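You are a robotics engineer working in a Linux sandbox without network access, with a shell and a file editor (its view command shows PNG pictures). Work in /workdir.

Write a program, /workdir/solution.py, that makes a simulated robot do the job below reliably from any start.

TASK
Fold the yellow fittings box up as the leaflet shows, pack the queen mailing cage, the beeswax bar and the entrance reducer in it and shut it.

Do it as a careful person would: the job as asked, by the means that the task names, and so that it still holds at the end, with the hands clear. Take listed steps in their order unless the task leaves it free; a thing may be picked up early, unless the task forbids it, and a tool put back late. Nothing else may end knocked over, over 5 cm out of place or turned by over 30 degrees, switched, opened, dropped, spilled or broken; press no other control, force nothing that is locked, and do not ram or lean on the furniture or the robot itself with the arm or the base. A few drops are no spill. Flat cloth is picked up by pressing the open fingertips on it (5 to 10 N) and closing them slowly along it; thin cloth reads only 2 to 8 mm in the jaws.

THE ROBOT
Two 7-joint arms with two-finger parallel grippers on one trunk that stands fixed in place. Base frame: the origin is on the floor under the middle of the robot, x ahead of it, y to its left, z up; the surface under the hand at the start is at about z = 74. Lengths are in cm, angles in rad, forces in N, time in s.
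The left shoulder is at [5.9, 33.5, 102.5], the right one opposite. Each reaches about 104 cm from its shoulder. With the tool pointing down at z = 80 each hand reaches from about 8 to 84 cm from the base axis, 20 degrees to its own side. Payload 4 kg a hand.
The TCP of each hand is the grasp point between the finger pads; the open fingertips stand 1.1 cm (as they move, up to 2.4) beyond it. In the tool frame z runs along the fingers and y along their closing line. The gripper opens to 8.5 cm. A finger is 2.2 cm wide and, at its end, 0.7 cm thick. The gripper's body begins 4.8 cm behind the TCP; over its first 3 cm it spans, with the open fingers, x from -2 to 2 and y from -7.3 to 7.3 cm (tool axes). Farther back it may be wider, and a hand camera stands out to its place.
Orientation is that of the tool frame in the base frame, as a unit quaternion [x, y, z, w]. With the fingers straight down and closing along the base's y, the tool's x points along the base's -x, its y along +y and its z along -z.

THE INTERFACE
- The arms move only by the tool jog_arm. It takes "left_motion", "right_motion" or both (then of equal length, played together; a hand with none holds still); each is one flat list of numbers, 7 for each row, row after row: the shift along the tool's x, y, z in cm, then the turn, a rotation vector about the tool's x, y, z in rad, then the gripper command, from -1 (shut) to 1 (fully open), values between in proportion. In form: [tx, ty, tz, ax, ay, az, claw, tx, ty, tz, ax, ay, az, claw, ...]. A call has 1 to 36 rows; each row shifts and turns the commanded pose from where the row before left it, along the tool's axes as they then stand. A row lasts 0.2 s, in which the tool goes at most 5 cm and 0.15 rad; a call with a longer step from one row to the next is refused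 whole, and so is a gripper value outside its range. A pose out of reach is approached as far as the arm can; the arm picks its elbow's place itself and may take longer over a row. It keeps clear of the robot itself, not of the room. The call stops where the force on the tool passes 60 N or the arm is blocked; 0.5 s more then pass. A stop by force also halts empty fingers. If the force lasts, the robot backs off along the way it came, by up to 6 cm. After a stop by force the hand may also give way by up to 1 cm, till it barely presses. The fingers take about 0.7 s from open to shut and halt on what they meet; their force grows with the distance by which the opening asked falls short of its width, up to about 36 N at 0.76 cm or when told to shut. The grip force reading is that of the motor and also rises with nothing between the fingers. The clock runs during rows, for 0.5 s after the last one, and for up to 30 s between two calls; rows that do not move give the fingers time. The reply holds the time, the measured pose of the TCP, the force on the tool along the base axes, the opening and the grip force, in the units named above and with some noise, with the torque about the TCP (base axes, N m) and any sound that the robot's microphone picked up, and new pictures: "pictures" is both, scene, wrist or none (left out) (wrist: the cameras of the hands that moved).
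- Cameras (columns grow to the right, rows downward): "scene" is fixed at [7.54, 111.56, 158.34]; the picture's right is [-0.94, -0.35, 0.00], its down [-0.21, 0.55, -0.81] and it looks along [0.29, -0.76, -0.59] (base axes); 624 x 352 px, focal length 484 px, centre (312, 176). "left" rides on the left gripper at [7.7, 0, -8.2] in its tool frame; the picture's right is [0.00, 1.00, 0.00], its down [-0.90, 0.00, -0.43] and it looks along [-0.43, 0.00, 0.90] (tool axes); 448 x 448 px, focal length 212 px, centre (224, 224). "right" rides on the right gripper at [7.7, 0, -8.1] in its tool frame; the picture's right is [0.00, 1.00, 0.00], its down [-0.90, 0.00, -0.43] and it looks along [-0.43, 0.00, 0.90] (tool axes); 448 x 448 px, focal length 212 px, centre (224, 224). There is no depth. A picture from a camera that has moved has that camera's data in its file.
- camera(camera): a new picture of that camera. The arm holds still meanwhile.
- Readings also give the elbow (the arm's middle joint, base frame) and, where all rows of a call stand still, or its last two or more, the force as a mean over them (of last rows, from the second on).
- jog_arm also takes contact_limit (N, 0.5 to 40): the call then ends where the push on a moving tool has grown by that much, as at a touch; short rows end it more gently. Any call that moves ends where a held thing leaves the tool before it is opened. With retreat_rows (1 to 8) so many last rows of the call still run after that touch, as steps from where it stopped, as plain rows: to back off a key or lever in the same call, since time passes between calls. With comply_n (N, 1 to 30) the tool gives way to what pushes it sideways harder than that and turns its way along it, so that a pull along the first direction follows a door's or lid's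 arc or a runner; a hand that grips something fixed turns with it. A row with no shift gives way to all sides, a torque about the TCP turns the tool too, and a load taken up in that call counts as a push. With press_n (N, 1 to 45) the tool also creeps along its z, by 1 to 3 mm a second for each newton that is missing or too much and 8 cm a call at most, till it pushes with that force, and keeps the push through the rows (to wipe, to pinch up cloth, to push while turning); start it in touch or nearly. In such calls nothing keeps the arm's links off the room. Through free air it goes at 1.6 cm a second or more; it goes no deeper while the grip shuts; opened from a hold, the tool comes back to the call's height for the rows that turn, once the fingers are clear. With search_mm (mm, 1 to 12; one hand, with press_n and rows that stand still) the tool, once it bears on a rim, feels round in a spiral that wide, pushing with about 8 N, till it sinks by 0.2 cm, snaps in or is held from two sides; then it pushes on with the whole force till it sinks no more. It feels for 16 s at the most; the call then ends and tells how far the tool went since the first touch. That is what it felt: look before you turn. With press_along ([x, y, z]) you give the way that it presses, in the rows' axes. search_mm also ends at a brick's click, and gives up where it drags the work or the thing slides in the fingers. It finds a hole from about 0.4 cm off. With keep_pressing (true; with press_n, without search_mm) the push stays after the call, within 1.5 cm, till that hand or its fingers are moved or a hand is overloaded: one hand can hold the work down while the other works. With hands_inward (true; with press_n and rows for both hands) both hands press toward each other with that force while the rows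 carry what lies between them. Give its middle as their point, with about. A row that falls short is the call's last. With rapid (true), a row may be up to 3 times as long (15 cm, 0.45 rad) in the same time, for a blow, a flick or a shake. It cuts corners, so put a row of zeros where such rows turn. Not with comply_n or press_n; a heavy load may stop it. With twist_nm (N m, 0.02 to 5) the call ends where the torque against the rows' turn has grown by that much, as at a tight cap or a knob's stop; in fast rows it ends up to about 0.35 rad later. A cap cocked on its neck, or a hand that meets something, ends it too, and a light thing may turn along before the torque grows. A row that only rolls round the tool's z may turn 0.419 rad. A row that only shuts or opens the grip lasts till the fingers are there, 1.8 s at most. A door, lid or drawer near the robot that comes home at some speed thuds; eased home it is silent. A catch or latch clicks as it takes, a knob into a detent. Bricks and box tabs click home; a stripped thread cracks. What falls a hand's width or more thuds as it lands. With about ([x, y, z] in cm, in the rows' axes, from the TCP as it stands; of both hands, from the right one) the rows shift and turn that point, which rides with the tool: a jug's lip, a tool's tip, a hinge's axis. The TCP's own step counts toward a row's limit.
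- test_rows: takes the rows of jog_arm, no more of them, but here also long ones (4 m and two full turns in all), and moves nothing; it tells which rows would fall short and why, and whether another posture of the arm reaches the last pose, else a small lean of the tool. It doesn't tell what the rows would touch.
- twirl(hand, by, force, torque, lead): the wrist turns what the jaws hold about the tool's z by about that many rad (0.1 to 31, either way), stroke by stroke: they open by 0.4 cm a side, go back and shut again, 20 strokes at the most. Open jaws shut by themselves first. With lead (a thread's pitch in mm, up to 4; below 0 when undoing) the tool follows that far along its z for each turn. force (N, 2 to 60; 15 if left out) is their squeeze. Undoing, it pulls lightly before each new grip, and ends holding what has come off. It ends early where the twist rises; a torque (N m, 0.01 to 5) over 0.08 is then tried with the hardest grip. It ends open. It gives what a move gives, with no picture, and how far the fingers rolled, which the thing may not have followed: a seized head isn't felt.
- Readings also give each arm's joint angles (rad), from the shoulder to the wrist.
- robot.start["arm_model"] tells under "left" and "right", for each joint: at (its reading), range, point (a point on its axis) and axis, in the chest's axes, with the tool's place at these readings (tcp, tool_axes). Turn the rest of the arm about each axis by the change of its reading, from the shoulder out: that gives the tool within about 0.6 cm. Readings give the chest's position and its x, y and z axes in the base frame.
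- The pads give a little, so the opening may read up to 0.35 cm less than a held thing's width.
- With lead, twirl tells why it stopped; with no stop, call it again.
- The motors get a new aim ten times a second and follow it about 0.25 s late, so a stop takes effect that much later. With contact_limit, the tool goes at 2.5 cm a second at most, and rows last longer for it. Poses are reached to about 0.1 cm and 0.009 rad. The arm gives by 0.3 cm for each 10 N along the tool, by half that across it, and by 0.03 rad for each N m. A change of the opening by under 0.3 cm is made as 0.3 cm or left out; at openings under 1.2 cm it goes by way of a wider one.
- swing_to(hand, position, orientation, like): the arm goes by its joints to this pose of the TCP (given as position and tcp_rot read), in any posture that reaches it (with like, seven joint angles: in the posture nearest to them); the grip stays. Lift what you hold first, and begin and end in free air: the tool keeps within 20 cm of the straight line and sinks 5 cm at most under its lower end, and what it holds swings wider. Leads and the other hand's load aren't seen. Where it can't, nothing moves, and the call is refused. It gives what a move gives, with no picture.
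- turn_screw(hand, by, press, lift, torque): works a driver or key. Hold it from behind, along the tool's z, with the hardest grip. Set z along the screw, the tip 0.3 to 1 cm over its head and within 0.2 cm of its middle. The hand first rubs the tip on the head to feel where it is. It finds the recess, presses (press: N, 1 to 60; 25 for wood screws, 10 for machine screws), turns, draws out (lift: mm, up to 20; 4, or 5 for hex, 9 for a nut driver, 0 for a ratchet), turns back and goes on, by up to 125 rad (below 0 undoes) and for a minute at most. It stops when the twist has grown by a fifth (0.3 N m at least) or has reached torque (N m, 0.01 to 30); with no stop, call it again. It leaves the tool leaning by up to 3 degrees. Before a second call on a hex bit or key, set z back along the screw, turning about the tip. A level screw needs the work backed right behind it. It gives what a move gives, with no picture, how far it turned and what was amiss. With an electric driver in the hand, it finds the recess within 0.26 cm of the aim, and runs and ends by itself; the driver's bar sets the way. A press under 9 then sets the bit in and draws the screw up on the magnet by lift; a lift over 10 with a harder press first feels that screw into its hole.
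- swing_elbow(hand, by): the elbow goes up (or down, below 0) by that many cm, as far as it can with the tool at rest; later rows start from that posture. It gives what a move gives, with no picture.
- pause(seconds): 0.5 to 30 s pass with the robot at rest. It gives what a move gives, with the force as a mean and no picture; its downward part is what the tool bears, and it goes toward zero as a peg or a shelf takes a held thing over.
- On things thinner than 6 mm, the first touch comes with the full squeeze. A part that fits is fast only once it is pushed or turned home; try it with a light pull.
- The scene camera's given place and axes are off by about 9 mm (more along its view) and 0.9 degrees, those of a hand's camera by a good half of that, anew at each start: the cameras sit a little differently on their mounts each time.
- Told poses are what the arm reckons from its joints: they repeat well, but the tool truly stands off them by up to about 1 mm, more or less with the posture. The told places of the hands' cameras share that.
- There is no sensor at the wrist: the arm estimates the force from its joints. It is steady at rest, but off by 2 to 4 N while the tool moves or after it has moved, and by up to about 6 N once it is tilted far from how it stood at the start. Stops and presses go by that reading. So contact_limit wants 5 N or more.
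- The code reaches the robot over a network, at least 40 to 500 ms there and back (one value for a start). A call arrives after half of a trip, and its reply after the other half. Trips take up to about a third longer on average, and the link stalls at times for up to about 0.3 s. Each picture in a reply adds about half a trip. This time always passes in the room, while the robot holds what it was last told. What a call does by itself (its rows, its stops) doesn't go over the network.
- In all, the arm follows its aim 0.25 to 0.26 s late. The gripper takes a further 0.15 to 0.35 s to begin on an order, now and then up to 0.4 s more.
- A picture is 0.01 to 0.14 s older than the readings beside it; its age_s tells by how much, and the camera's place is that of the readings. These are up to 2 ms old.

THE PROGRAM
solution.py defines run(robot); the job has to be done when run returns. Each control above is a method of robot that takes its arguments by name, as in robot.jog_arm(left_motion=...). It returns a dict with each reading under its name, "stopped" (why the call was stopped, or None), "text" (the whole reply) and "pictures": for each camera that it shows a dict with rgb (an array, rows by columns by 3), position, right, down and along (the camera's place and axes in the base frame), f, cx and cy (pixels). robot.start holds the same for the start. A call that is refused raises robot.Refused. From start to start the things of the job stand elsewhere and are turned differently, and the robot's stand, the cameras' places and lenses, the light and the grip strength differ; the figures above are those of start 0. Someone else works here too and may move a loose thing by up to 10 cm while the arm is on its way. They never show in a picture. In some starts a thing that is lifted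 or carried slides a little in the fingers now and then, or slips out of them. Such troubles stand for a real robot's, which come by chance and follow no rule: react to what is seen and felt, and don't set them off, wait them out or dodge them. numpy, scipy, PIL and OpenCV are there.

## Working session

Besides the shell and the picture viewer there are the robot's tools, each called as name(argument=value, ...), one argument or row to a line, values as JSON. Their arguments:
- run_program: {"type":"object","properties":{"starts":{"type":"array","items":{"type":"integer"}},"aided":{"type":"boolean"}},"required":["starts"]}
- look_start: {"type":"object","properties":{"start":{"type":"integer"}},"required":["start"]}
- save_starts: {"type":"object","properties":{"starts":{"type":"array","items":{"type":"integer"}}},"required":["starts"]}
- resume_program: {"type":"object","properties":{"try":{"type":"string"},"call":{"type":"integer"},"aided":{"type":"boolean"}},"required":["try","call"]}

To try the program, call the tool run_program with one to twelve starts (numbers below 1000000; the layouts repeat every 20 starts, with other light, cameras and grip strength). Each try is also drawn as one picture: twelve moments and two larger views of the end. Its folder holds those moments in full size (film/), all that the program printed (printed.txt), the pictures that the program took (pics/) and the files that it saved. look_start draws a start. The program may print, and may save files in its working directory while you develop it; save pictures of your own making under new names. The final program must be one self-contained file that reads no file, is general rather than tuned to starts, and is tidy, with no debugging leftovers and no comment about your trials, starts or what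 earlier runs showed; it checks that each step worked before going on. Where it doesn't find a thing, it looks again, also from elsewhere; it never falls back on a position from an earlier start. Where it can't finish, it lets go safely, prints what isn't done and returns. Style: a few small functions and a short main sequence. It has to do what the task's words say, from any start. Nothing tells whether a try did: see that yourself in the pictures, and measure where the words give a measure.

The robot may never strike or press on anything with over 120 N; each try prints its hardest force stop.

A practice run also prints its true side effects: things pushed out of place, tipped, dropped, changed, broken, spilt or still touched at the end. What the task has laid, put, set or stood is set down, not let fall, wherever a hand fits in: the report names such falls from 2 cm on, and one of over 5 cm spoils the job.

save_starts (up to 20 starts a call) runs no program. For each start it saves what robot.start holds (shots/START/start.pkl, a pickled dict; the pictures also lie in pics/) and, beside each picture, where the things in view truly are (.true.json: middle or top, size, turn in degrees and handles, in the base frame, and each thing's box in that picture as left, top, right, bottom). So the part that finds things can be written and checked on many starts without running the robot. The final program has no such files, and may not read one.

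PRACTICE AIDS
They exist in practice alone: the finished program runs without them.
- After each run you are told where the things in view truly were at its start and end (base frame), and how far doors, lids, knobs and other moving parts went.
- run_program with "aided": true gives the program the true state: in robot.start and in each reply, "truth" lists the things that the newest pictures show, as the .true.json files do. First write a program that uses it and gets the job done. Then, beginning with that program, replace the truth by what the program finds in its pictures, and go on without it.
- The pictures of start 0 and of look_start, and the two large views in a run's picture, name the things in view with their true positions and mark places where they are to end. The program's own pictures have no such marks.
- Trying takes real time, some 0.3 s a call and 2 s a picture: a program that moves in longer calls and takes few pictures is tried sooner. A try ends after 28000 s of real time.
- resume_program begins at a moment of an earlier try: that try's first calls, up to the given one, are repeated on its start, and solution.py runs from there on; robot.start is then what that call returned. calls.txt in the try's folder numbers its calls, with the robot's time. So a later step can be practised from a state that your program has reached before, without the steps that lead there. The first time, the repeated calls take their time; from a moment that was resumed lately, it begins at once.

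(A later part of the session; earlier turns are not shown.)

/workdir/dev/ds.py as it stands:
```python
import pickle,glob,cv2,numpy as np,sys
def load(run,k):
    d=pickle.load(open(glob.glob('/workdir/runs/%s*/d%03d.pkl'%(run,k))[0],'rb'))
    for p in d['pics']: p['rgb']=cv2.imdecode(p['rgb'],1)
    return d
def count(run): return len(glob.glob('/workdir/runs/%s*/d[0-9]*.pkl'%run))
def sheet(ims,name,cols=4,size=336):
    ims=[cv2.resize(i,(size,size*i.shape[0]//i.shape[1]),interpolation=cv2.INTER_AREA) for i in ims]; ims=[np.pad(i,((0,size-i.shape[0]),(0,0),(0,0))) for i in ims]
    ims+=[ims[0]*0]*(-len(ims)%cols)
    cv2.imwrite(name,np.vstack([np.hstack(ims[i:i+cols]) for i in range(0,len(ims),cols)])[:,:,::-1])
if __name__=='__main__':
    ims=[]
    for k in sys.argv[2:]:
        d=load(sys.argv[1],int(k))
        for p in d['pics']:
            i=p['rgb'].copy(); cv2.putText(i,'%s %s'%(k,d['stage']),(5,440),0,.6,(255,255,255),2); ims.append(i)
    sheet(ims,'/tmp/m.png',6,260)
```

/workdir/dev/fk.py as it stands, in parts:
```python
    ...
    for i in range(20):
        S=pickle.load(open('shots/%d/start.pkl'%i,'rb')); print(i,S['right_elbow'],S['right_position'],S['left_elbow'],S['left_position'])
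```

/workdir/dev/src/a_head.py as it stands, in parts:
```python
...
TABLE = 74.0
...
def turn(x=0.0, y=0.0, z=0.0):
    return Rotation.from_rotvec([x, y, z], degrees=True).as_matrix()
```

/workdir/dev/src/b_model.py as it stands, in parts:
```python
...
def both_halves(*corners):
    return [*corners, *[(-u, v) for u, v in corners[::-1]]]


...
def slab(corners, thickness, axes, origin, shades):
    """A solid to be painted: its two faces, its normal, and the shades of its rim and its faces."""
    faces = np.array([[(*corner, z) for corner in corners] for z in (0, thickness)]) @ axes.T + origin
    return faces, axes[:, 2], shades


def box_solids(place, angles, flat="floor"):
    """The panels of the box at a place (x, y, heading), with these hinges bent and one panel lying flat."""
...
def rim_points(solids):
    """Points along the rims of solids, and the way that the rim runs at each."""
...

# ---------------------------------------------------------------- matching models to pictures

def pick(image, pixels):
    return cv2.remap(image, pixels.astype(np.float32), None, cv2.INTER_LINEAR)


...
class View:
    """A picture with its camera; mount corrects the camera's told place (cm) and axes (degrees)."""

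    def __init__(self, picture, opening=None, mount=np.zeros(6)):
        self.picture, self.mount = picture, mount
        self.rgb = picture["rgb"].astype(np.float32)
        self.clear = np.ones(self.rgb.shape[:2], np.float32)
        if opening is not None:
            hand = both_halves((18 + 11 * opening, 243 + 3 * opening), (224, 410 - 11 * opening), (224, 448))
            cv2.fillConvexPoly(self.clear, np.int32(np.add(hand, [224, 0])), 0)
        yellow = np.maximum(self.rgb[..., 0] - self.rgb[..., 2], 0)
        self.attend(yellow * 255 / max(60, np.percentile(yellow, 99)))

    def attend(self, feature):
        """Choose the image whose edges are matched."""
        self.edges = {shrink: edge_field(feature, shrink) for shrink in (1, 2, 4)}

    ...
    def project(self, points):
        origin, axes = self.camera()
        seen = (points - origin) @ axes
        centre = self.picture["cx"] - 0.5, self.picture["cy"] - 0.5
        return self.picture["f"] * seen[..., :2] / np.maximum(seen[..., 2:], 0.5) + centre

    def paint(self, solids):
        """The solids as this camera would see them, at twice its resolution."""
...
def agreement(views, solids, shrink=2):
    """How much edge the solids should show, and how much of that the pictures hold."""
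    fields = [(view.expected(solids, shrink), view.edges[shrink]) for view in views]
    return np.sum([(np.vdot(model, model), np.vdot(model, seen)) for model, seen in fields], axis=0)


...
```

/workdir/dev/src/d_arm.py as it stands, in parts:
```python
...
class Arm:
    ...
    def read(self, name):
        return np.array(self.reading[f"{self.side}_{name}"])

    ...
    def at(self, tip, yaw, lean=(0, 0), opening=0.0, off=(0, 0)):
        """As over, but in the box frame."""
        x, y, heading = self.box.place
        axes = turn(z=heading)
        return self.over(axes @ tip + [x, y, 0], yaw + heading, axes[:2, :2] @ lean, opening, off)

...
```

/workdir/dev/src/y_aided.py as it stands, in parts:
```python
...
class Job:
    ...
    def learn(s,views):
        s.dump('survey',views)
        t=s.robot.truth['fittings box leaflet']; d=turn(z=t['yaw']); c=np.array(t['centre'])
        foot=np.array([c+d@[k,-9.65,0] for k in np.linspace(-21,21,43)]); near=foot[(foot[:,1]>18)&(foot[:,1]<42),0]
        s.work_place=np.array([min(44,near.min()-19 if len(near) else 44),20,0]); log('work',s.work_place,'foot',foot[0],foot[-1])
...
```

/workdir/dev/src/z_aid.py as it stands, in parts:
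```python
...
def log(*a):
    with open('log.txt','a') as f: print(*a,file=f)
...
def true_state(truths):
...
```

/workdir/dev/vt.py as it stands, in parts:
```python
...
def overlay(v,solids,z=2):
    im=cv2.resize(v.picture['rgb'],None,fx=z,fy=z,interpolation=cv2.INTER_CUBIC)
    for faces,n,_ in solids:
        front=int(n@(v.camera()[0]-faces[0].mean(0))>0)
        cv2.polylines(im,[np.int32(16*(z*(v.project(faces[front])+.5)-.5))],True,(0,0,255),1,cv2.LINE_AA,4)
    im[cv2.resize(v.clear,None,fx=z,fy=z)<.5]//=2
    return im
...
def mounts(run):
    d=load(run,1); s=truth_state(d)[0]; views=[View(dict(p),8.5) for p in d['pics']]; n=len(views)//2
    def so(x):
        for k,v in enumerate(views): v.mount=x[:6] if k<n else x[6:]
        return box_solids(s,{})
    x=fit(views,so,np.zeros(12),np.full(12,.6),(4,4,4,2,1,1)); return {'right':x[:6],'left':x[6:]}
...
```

```bash
cd /workdir; cat > dev/src/c_box.py <<'E'
# ---------------------------------------------------------------- finding the box and the things

def ramp(value, low, high):
    return np.clip((value - low) / (high - low), 0, 1).astype(np.float32)


def tints(view):
    """How much redder, bluer and brighter than the green table each pixel is, as logarithms."""
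    red, green, blue = cv2.split(np.log(cv2.GaussianBlur(view.rgb, (0, 0), 0.8) + 4))
    red, blue = red - green, blue - green
    table = (view.clear > 0) & (red < 0.04) & (red > -0.25) & (blue < -0.08) & (green > 3.5)
    return [part - np.median(np.append(part[table], [usual] * 999))
            for part, usual in ((red, -0.08), (blue, -0.22), (green, 4.5))]


def table_mask(view):
    red, blue, bright = tints(view)
    return ramp(abs(red), 0.14, 0.1) * ramp(abs(blue + 0.05), 0.3, 0.2) * ramp(abs(bright + 0.4), 1.1, 0.9)


def card_mask(view):
    red, blue, _ = tints(view)
    return ramp(red - blue, 0.4, 0.8)


def cage_mask(view, box):
    red, blue, bright = tints(view)
    pale = ramp(red, 0.03, 0.1) * ramp(red - blue, 0.75, 0.55) * ramp(red + bright, 0, 0.3)
    return cv2.morphologyEx(pale, cv2.MORPH_CLOSE, np.ones((9, 9)))


def wax_mask(view, box):
    """Orange, and where the box lies behind it, redder than the card."""
    orange, painted = card_mask(view) * ramp(tints(view)[2], -1.2, -0.8), view.paint(box.solids())[::2, ::2]
    hue = cv2.cvtColor(cv2.GaussianBlur(view.rgb, (0, 0), 1.5), cv2.COLOR_RGB2HSV)[..., 0]
    card = np.median(np.append(hue[painted > 240], 40))
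    return orange * np.where(cv2.dilate(painted, np.ones((5, 5))), ramp(card - hue, 1.5, 4) * (painted > 200), 1)


def reducer_mask(view, box):
    return ramp(tints(view)[0], -0.12, -0.28)


THINGS = {"queen mailing cage": {"size": (8.2, 3.2, 1.9), "mask": cage_mask, "lane": -4.6},
          "beeswax bar": {"size": (8.4, 3.4, 1.8), "mask": wax_mask, "lane": 4.6},
          "entrance reducer": {"size": (11.0, 1.9, 1.9), "mask": reducer_mask, "lane": 0.0}}


def table_grid(xs, ys):
    return np.stack(np.broadcast_arrays(np.array(xs, float)[:, None], np.array(ys), TABLE), axis=-1)


def best_place(views, masks, points, weights, grid, headings):
    """The score and the place (x, y, heading) at which weighted points fall best on the masks."""
    grid, best = grid.reshape(-1, 1, 3), (-np.inf, None)
    for heading in headings:
        scores = sum(pick(mask * view.clear, view.project(grid + points @ turn(z=heading).T)) @ weights
                     for view, mask in zip(views, masks))
        if scores.max() > best[0]:
            best = scores.max(), np.array([*grid[scores.argmax(), 0, :2], heading])
    return best


def find_thing(view, thing, box):
    """Where a thing lies, flat or on its side, or None if the view does not show it."""
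    length, width, height = THINGS[thing]["size"]
    mask = THINGS[thing]["mask"](view, box).astype(np.float32)
    ring = np.array([(x, y, 0) for x in np.linspace(-0.5, 0.5, 7) for y in (-0.5, 0.5)] + [(-0.5, 0, 0), (0.5, 0, 0)])
    points = np.vstack([ring * [length - 1, width - 1.2, 0], ring * [length + 3.5, width + 3.5, 0]]) + [0, 0, 1.2]
    x, y, _ = view.picture["position"]
    score, place = best_place([view], [mask], points, np.repeat([1, -1.5], len(ring)) / len(ring),
                              table_grid(x + np.arange(-26, 26, 0.8), y + np.arange(-26, 26, 0.8)), range(0, 180, 12))
    view.attend(255 * mask)
    tries = []
    for across, up in {(width, height), (height, width)}:
        def solids(at):
            corners = both_halves((length / 2, -across / 2), (length / 2, across / 2))
            return [slab(corners, up, turn(z=at[2]), [*at[:2], TABLE], (0.9, 1))]

        fitted = fit([view], solids, place, np.array([2, 2, 15]))
        expected, found = agreement([view], solids(fitted))
        tries.append((found / max(expected, 100), *fitted))
    share, *place = max(tries)
    DEBUG[:] = score, share
    return np.array(place) if score > 0.35 and share > 0.5 else None


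def free_table(views, grid):
    """Which points of a grid some view shows to be bare table."""
    return np.max([pick(table_mask(view) * view.clear, view.project(grid)) for view in views], axis=0) > 0.5


class Box:
    """Where the box stands and how far its hinges are bent."""

    def __init__(self):
        self.place, self.angles, self.flat = None, {}, "floor"

    def solids(self, place=None, angles=()):
        return box_solids(self.place if place is None else place, {**self.angles, **dict(angles)}, self.flat)

    def find(self, views):
        """Search the whole table for the box."""
        points = []
        for faces, _, _ in self.solids((0, 0, 0)):
            rim, middle = rim_points([(faces, 0, 0)])[0], faces[1].mean(0)
            points += [middle + share * (rim[::int(4 / share)] - middle) - [0, 0, TABLE] for share in (0.4, 0.8)]
        points, masks = np.vstack(points), [card_mask(view) - table_mask(view) for view in views]
        grid, headings = table_grid(range(24, 72, 3), range(-12, 48, 3)), range(-60, 61, 10)
        for _ in range(2):
            x, y, heading = self.place = best_place(views, masks, points, np.ones(len(points)), grid, headings)[1]
            grid, headings = table_grid(x + np.arange(-4, 4, 0.5), y + np.arange(-4, 4, 0.5)), heading + np.arange(-8, 9, 2)
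        return self.settle(views)

    def scan(self, views, panel):
        """Try a panel at all of its angles and keep the one that the pictures bear out best."""
        def score(angle):
            expected, found = agreement(views, self.solids(angles={panel: angle}))
            return found - 0.3 * expected

        self.angles[panel] = max(range(-48 if "ear" in panel else 0, 133, 4), key=score)

    def settle(self, views, panels=()):
        """Fit the place and the bent hinges. Tells what share of the box's edges is then seen."""
        names = list(self.angles)
        values = fit(views, lambda trial: self.solids(trial[:3], zip(names, trial[3:])),
                     [*self.place, *self.angles.values()],
                     np.array([1, 1, 2, *[4 if name in panels else 1 for name in names]]))
        expected, found = agreement(views, self.solids(values[:3], zip(names, values[3:])))
        self.place = values[:3]
        self.angles.update((name, angle) for name, angle in zip(names, values[3:]) if name in panels)
        return found / max(expected, 300)


DEBUG=[0,0]
E
cat > /tmp/t1.py <<'E'
exec(open('/workdir/dev/vt.py').read())
import json
if sys.argv[1]=='box':
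  for k in range(20):
    s=pickle.load(open('shots/%d/start.pkl'%k,'rb')); T=[]
    for f in glob.glob('shots/%d/pics/*.true.json'%k):
        j=json.load(open(f)); T+=j if isinstance(j,list) else j.get('things',j)
    P,_,TT=true_state(T); b=Box(); t=time.time(); V=[View(s['pictures'][c],8.5) for c in ('left','right')]
    q=b.find(V); line='%d %s q %.2f t %.1f'%(k,b.place-P,q,time.time()-t)
    for n in THINGS:
        p=find_thing(V[1],n,b); e=None if p is None else np.hypot(*(p[:2]-TT[n]['centre'][:2])) if n in TT else -1
        line+=' | %s %s %.2f %.2f'%(n[:3],'none' if e is None else '%.1f'%e,*DEBUG)
    t=TT['fittings box leaflet']; foot=np.array([t['centre']+turn(z=t['yaw'])@[a,-9.65,0] for a in np.linspace(-21,21,43)])
    f=lambda a,b:min([99,*foot[(foot[:,1]>a)&(foot[:,1]<b),0]])
    print(line,'| work %.0f %.0f'%(f(18,42)-19,f(2,51)-19))
else:
  for run in ('048_start10','048_start16','048_start7','048_start2'):
    M=mounts(run); good=[]
    for k in range(2,count(run)+1):
        d=load(run,k)
        if d['kind']=='look' and not d['stage'].startswith(('pack e',)): continue
        b=Box(); b.place=d['place']; b.angles=d['angles']
        for n in THINGS:
            v=View(d['pics'][-1],d['hands']['right'][6],M['right']); t=time.time(); p=find_thing(v,n,b); T=d['known'].get(n)
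            vis=T and pick(v.clear,v.project(np.array(T['centre'])+np.array([[-4,0,0],[4,0,0]])@turn(z=T['yaw']).T)[None]).min()>.9
            e=None if p is None else np.array([np.hypot(*(p[:2]-T['centre'][:2])),(p[2]-T['yaw']+90)%180-90])
            if (p is None and vis) or (p is not None and (e[0]>.4 or abs(e[1])>4)): print(run[4:],k,d['stage'][:8],n[:3],'vis',vis,e,np.array(DEBUG))
            elif p is not None: good.append([*abs(e),*DEBUG])
    print(run,len(good),np.percentile(good,[5,50,95],axis=0).T.ravel(),'t %.1f'%(time.time()-t))
E
export OMP_NUM_THREADS=1 OPENBLAS_NUM_THREADS=1; python3 /tmp/t1.py box > /tmp/o1.txt 2>&1 & python3 /tmp/t1.py it > /tmp/o2.txt 2>&1; wait; cat /tmp/o1.txt /tmp/o2.txt
```

```text
Traceback (most recent call last):
  File "/tmp/t1.py", line 13, in <module>
    t=TT['fittings box leaflet']; foot=np.array([t['centre']+turn(z=t['yaw'])@[a,-9.65,0] for a in np.linspace(-21,21,43)])
      ~~^^^^^^^^^^^^^^^^^^^^^^^^
KeyError: 'fittings box leaflet'
start10 2 clear qu que vis False [0.86 0.92] [0.87 0.77]
start10 2 clear qu ent vis False [ 0.72 -9.25] [0.69 0.79]
start10 3 clear be que vis False [0.83 0.56] [0.86 0.78]
start10 3 clear be ent vis False [ 0.72 -9.81] [0.72 0.78]
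start10 4 clear be que vis False [0.89 0.59] [0.88 0.77]
start10 4 clear be ent vis False [ 0.64 -8.65] [0.73 0.81]
start10 5 clear be bee vis False [ 0.41 -1.48] [0.96 0.77]
start10 6 clear be que vis False [0.83 0.15] [0.84 0.78]
start10 6 clear be ent vis False [ 0.71 -9.28] [0.72 0.79]
start10 7 clear en que vis False [0.83 0.43] [0.85 0.78]
start10 7 clear en ent vis False [ 0.75 -9.98] [0.72 0.78]
start10 58 pack que que vis False [0.79 0.12] [0.85 0.79]
start10 58 pack que ent vis False [  0.75 -10.32] [0.75 0.77]
start10 59 pack que que vis False [0.41 0.49] [0.83 0.85]
start10 59 pack que ent vis True [0.49 5.  ] [1.   0.56]
start10 61 pack bee ent vis False [ 0.71 -9.06] [0.72 0.81]
start10 63 pack bee ent vis False [ 0.73 -9.01] [0.73 0.8 ]
start10 66 pack ent ent vis False [ 0.73 -9.95] [0.73 0.77]
start10 69 pack ent que vis False [45.21 86.72] [0.91 0.52]
start10 69 pack ent ent vis False [1.98 0.2 ] [0.81 0.6 ]
048_start10 12 [0.08 0.13 0.36 0.16 0.44 1.22 0.86 1.   1.   0.83 0.95 0.95] t 0.2
start16 3 clear be ent vis True [ 0.27 -4.66] [1.   0.87]
048_start16 29 [0.04 0.1  0.32 0.04 0.23 1.04 0.71 0.95 1.   0.86 0.95 0.97] t 0.2
start7 4 clear qu que vis False [0.53 0.93] [0.83 0.8 ]
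start7 4 clear qu ent vis False [0.29 6.26] [0.81 0.65]
start7 9 clear en ent vis False [0.91 0.35] [0.69 0.89]
start7 65 pack que que vis False [1.46 0.89] [0.79 0.75]
start7 70 pack bee bee vis False [ 0.44 -0.65] [0.91 0.72]
start7 70 pack bee ent vis True [0.27 5.17] [1.   0.65]
start7 73 pack ent ent vis False [ 1.65 -0.66] [0.81 0.73]
start7 74 pack ent que vis False [ 2.67 -0.05] [0.69 0.54]
048_start7 29 [0.02 0.09 0.12 0.19 0.57 1.48 0.81 0.99 1.   0.92 0.94 0.98] t 0.2
start2 2 clear qu bee vis True None [0.63 0.45]
start2 3 clear be bee vis True None [0.62 0.4 ]
start2 4 clear be bee vis True None [0.65 0.4 ]
048_start2 14 [0.2  0.3  0.32 0.03 0.22 2.48 0.82 1.   1.   0.84 0.95 0.99] t 0.3
```

```bash
cd /workdir; python3 - <<'E'
p='dev/src/b_model.py'; s=open(p).read()
a='''            hand = both_halves((18 + 11 * opening, 243 + 3 * opening), (224, 410 - 11 * opening), (224, 448))
            cv2.fillConvexPoly(self.clear, np.int32(np.add(hand, [224, 0])), 0)
'''
b='''        hand = both_halves((18 + 11 * opening, 243 + 3 * opening), (224, 410 - 11 * opening), (224, 448))
        between = both_halves((8.5 * opening, 240), (11.5 * opening, 400))
        cv2.fillConvexPoly(self.clear, np.int32(np.add(hand, [224, 0])), 0)
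        cv2.fillConvexPoly(self.clear, np.int32(np.add(between, [224, 0])), float(opening > 2))
'''
assert a in s; s=s.replace("        if opening is not None:\n"+a,b).replace("picture, opening=None, mount","picture, opening, mount")
open(p,'w').write(s)
p='dev/src/c_box.py'; s=open(p).read()
s=s.replace('''    score, place = best_place([view], [mask], points, np.repeat([1, -1.5], len(ring)) / len(ring),''','''    ground = np.maximum(table_mask(view), view.paint(box.solids())[::2, ::2] > 0) * (1 - mask)
    score, place = best_place([view], [mask - ground], points, np.repeat([1, -1], len(ring)) / len(ring),''').replace("score > 0.35 and share > 0.5","score > 1.1 and share > 0.4")
open(p,'w').write(s)
s=open('/tmp/t1.py').read()
s=s.replace("    t=TT['fittings box leaflet'];","    t=TT.get('fittings box leaflet',dict(centre=[200,0,0],yaw=-90));")
open('/tmp/t1.py','w').write(s)
E
export OMP_NUM_THREADS=1 OPENBLAS_NUM_THREADS=1; python3 /tmp/t1.py box > /tmp/o1.txt 2>&1 & python3 /tmp/t1.py it > /tmp/o2.txt 2>&1; wait; cat /tmp/o1.txt /tmp/o2.txt
python3 - <<'E'
exec(open('/workdir/dev/vt.py').read())
ims=[]
for run,k in (('048_start2',2),('048_start10',69),('048_start10',71),('048_start7',75)):
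    d=load(run,k); M=mounts(run); v=View(d['pics'][-1],d['hands']['right'][6],M['right']); b=Box(); b.place=d['place']; b.angles=d['angles']
    ims+=[overlay(v,[],1),np.uint8(255*np.dstack([wax_mask(v,b),reducer_mask(v,b),cage_mask(v,b)]))|np.uint8(60*table_mask(v))[...,None]]
sheet(ims,'/tmp/m.png',4,380)
E
```

```text
0 [-0.03  0.64 -0.5 ] q 0.65 t 0.5 | que 8.8 1.96 0.99 | bee 0.6 1.10 0.42 | ent 0.6 1.56 0.90 | work 80 80
1 [-0.31  0.05 -0.76] q 0.76 t 0.3 | que 1.5 1.94 0.92 | bee 1.1 1.54 0.76 | ent none 1.06 0.96 | work 44 41
2 [ 0.28 -0.6  -0.49] q 0.78 t 0.4 | que 0.5 1.79 0.90 | bee none 0.72 0.68 | ent 0.8 1.75 0.88 | work 51 48
3 [ 0.03 -0.23  0.21] q 0.84 t 0.3 | que 0.3 2.00 1.00 | bee 0.4 1.94 0.90 | ent none 0.93 0.42 | work 80 80
4 [-0.1  -0.13 -0.06] q 0.86 t 0.3 | que 16.6 1.91 0.99 | bee 0.3 1.31 0.70 | ent 0.3 2.00 0.88 | work 45 43
5 [-0.32 -0.62  0.65] q 0.86 t 0.4 | que 0.5 1.89 0.82 | bee none 1.01 0.25 | ent 0.3 1.94 0.95 | work 42 38
6 [ 0.14  0.18 -0.51] q 0.85 t 0.4 | que 1.0 2.00 0.96 | bee 0.9 1.91 0.89 | ent 0.8 1.50 0.98 | work 47 46
7 [  2.06   0.37 -28.12] q 0.20 t 0.4 | que 0.4 1.93 0.95 | bee 0.6 1.81 0.88 | ent 0.6 1.88 0.86 | work 80 80
8 [-0.37 -0.17 -0.1 ] q 0.77 t 0.4 | que 0.2 1.16 0.54 | bee none 0.91 0.22 | ent 0.6 1.88 0.95 | work 80 80
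9 [-4.12  6.94 10.33] q 0.15 t 0.4 | que 0.6 1.84 1.00 | bee 0.8 1.75 0.84 | ent 0.6 1.98 0.93 | work 49 46
10 [-0.12  0.56 -0.14] q 0.82 t 0.4 | que 1.3 1.63 0.87 | bee none 0.88 0.01 | ent 0.9 2.00 0.95 | work 80 80
11 [-0.67  0.17  0.01] q 0.73 t 0.4 | que 0.9 1.96 0.90 | bee 1.1 2.00 0.96 | ent 1.0 2.00 0.97 | work 80 80
12 [-0.04 -0.11 -0.1 ] q 0.92 t 0.4 | que 0.6 1.78 0.86 | bee 0.2 1.98 0.98 | ent 0.3 2.00 0.99 | work 37 35
13 [-0.    0.   -0.31] q 0.53 t 0.4 | que 0.4 1.84 0.87 | bee 0.4 1.93 0.93 | ent 0.1 2.00 0.92 | work 45 44
14 [-0.02  0.36 -0.51] q 0.90 t 0.4 | que 0.5 1.97 0.99 | bee 0.5 1.81 0.82 | ent 0.5 1.98 0.92 | work 51 51
15 [ 0.72 -0.72 -0.05] q 0.83 t 0.4 | que 0.1 2.00 0.94 | bee 0.5 1.64 0.79 | ent none 0.74 0.00 | work 50 50
16 [0.14 0.26 0.17] q 0.81 t 0.4 | que 0.6 1.99 0.98 | bee 0.6 1.20 0.46 | ent 0.4 2.00 0.99 | work 38 38
17 [ 0.63  1.35 -0.  ] q 0.65 t 0.4 | que 1.1 1.97 0.93 | bee 1.0 1.91 0.88 | ent 0.7 2.00 0.98 | work 80 80
18 [0.14 0.23 0.32] q 0.85 t 0.4 | que 0.3 1.94 1.00 | bee 0.7 1.92 0.84 | ent 0.3 2.00 0.99 | work 44 43
19 [0.13 0.42 0.33] q 0.80 t 0.4 | que 0.7 2.00 0.96 | bee 0.4 2.00 0.98 | ent 0.2 2.00 1.00 | work 80 80
start10 2 clear qu ent vis True [0.46 5.52] [2.   0.85]
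start10 3 clear be ent vis True [0.45 5.65] [2.   0.85]
start10 4 clear be ent vis True [0.44 5.33] [2.   0.85]
start10 6 clear be ent vis True [0.43 5.39] [2.   0.87]
start10 7 clear en ent vis True [0.45 5.18] [2.   0.86]
start10 58 pack que ent vis True [0.44 5.44] [2.   0.85]
start10 61 pack bee que vis False [45.97 76.98] [1.44 0.43]
start10 61 pack bee ent vis True [0.46 5.85] [2.   0.84]
start10 63 pack bee que vis False [45.98 77.13] [1.43 0.43]
start10 63 pack bee ent vis True [0.47 5.4 ] [2.   0.85]
start10 64 pack bee ent vis True None [1.2  0.26]
start10 66 pack ent que vis False [45.81 76.04] [1.44 0.43]
start10 66 pack ent ent vis True [0.45 5.63] [2.   0.85]
start10 68 pack ent que vis False [45.75 76.04] [1.39 0.42]
048_start10 24 [0.06 0.16 0.3  0.04 0.48 1.72 1.71 2.   2.   0.81 0.95 0.99] t 0.2
start16 3 clear be ent vis True [ 0.27 -4.65] [2.   0.86]
start16 9 clear be ent vis True [ 0.27 -4.34] [2.   0.87]
start16 63 pack bee ent vis False [1.22 8.7 ] [1.26 0.5 ]
start16 66 pack ent bee vis False [52.57 77.4 ] [1.21 0.52]
048_start16 30 [0.04 0.12 0.32 0.04 0.3  0.77 1.88 1.96 2.   0.8  0.95 0.98] t 0.2
start7 4 clear qu bee vis False [ 1.64 -0.6 ] [1.26 0.64]
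start7 4 clear qu ent vis False [0.28 6.32] [1.63 0.61]
start7 65 pack que que vis True [1.14 0.42] [1.86 0.91]
start7 65 pack que ent vis True None [1.03 0.36]
start7 66 pack que ent vis True None [0.81 0.73]
start7 69 pack bee que vis False [ 31.87 -31.93] [1.31 0.52]
start7 70 pack bee ent vis True [0.27 5.25] [1.82 0.65]
048_start7 39 [0.02 0.09 0.22 0.14 0.53 1.47 1.23 1.91 2.   0.87 0.94 0.98] t 0.2
start2 2 clear qu bee vis True None [1.03 0.51]
start2 3 clear be bee vis True None [0.97 0.26]
start2 4 clear be bee vis True None [1.09 0.53]
048_start2 15 [0.13 0.29 0.32 0.07 0.75 2.48 1.32 2.   2.   0.79 0.95 0.99] t 0.3
```

View /tmp/m.png

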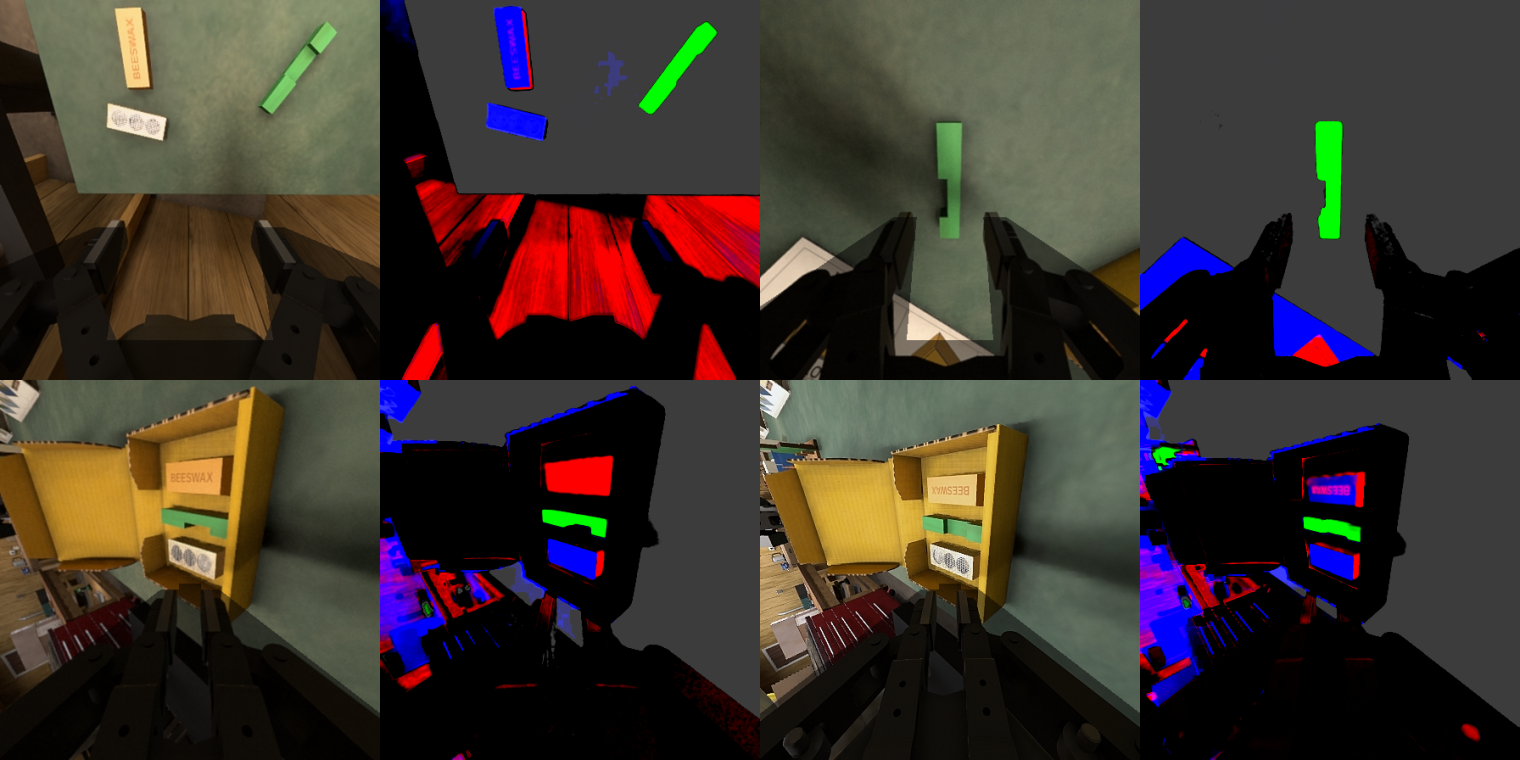

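```bash
cd /workdir; python3 - <<'E'
p='dev/src/c_box.py'; s=open(p).read()
i=s.index('def cage_mask'); j=s.index('def reducer_mask')
s=s[:i]+'''def cage_mask(view, box):
    red, blue, bright = tints(view)
    pale = ramp(red + bright, 0.15, 0.35) * ramp(red, 0, 0.06) * ramp(red - blue, 0.5, 0.35)
    return cv2.morphologyEx(pale, cv2.MORPH_CLOSE, np.ones((9, 9)))


def wax_mask(view, box):
    """Orange; where the box lies behind it, redder or paler than the card."""
    red, blue, bright = tints(view)
    warmth, painted = red - blue, view.paint(box.solids())[::2, ::2]
    hue = cv2.cvtColor(cv2.GaussianBlur(view.rgb, (0, 0), 1.5), cv2.COLOR_RGB2HSV)[..., 0]
    card_hue, card_warmth = (np.median(np.append(part[painted > 240], 0)) for part in (hue, warmth))
    unlike = np.maximum(ramp(card_hue - hue, 1.5, 4), ramp(card_warmth - warmth, 0.25, 0.4)) * (painted > 200)
    return ramp(warmth, 0.25, 0.4) * ramp(bright, -1.2, -0.8) * np.where(cv2.dilate(painted, np.ones((5, 5))), unlike, 1)


'''+s[j:]
s=s.replace("[length - 1, width - 1.2, 0]","[length - 1.5, width / 3, 0]").replace("if score > 1.1 and share > 0.4","if score + share > 2")
open(p,'w').write(s)
E
export OMP_NUM_THREADS=1 OPENBLAS_NUM_THREADS=1; python3 /tmp/t1.py it 2>&1 | grep -v "ent vis True \[0.[0-4]" > /tmp/o2.txt &
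python3 - <<'E'
exec(open('/workdir/dev/vt.py').read())
ims=[]
for k in (7,9):
    s=pickle.load(open('shots/%d/start.pkl'%k,'rb')); b=Box(); V=[View(s['pictures'][c],8.5) for c in ('left','right')]; b.find(V)
    for v in V: ims+=[overlay(v,b.solids(),1),np.uint8(255*np.dstack([card_mask(v),table_mask(v),v.clear*0]))]
sheet(ims,'/tmp/m.png',4,300)
E
wait; cat /tmp/o2.txt
```

```text
start10 64 pack bee ent vis True None [1.3  0.28]
048_start10 23 [0.02 0.09 0.22 0.03 0.3  1.44 1.8  2.   2.   0.88 0.96 0.99] t 0.2
start16 3 clear be ent vis True [ 0.27 -4.63] [2.   0.86]
start16 9 clear be ent vis True [ 0.27 -4.34] [2.   0.87]
048_start16 31 [0.05 0.13 0.17 0.05 0.31 1.37 1.74 2.   2.   0.88 0.96 0.98] t 0.2
start7 4 clear qu bee vis False [ 1.63 -0.53] [1.44 0.64]
start7 4 clear qu ent vis False [0.28 6.32] [1.63 0.61]
start7 65 pack que que vis True [1.17 0.48] [1.71 0.83]
start7 65 pack que ent vis True None [1.   0.36]
start7 66 pack que ent vis True None [0.81 0.35]
048_start7 38 [0.02 0.05 0.14 0.09 0.36 1.38 1.34 2.   2.   0.85 0.93 0.99] t 0.2
start2 2 clear qu bee vis True [0.59 0.35] [1.63 0.82]
start2 3 clear be bee vis True None [1.14 0.59]
start2 4 clear be bee vis True [0.42 0.85] [1.73 0.88]
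start2 5 clear be que vis True None [1.32 0.55]
048_start2 14 [0.19 0.27 0.3  0.13 0.39 2.52 1.68 2.   2.   0.89 0.92 0.99] t 0.3
```

View /tmp/m.png

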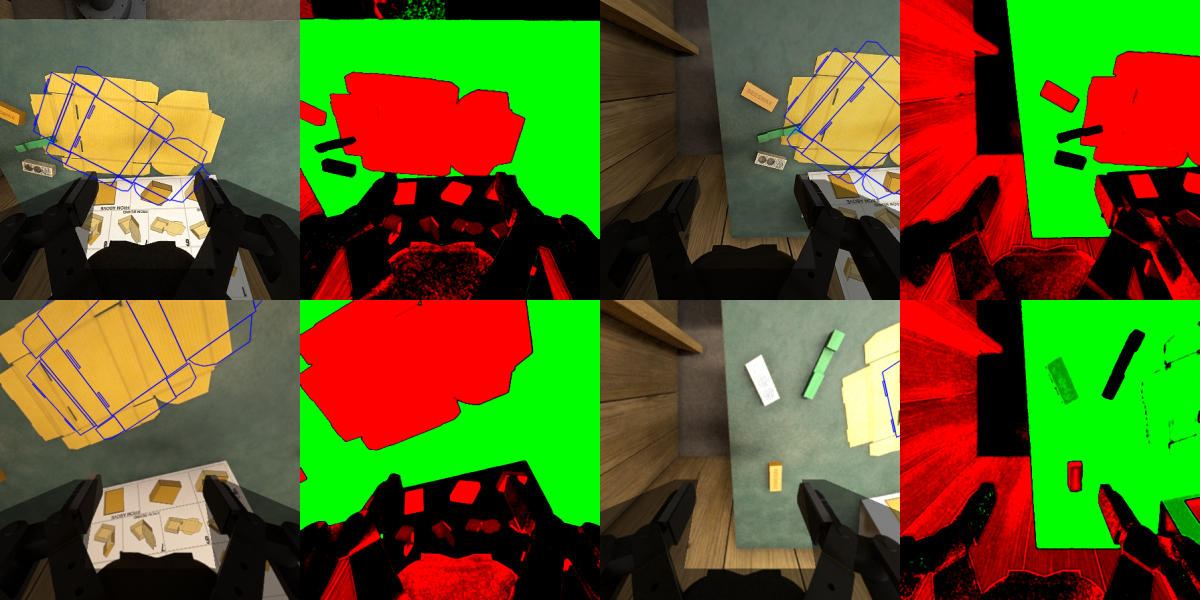

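```bash
cd /workdir; python3 - <<'E'
exec(open('/workdir/dev/vt.py').read())
s=pickle.load(open('shots/7/start.pkl','rb')); b=Box(); V=[View(s['pictures'][c],8.5) for c in ('left','right')]
bp=best_place
def best_place(*a):
    r=bp(*a); print(r,len(a[2]),bp(*a[:4],table_grid([53.1],[13.3]),[-5]),[bp([v],[m],*a[2:4],table_grid([53.1],[13.3]),[-5])[0] for v,m in zip(*a[:2])]); return r
print(b.find(V),b.place)
E
```

```text
(np.float64(361.31239565997384), array([ 57.,  15., -30.])) 275 (np.float64(401.39928320236504), array([53.1, 13.3, -5. ])) [np.float64(237.53884682245553), np.float64(163.86043637990952)]
(np.float64(370.57230722904205), array([ 56. ,  14.5, -30. ])) 275 (np.float64(401.39928320236504), array([53.1, 13.3, -5. ])) [np.float64(237.53884682245553), np.float64(163.86043637990952)]
0.19962233 [ 55.12  13.68 -33.13]
```

```bash
cd /workdir; grep -h "reach" runs/04[2-8]*/log.txt | cut -c1-200 | sort | uniq -c | sort -rn | head; grep -h "STOP" runs/04[2-8]*/log.txt | grep -v "held thing" | cut -c1-200 | head; sed -n 156,161p runs/048_start2/calls.txt | cut -c1-250
```

```text
      1    166 TEXT ["right hand out of reach, approached as far as the arm can: row 4 (row 4: the arm would meet the robot's body; short by 0.3 cm and 0.017 rad)"]
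      1    158 TEXT ["right hand out of reach, approached as far as the arm can: row 4 (row 4: the arm would meet the robot's body; short by 0.4 cm and 0.017 rad)"]
      1    151 TEXT ['right hand out of reach, approached as far as the arm can: row 4 (row 4: the arm would meet the other arm; short by 1.4 cm and 0.0 rad)']
156 295.4 s camera
157 296.0 s camera
158 297.9 s jog_arm
159 300.1 s jog_arm
160 300.5 s camera
161 301.0 s camera
```

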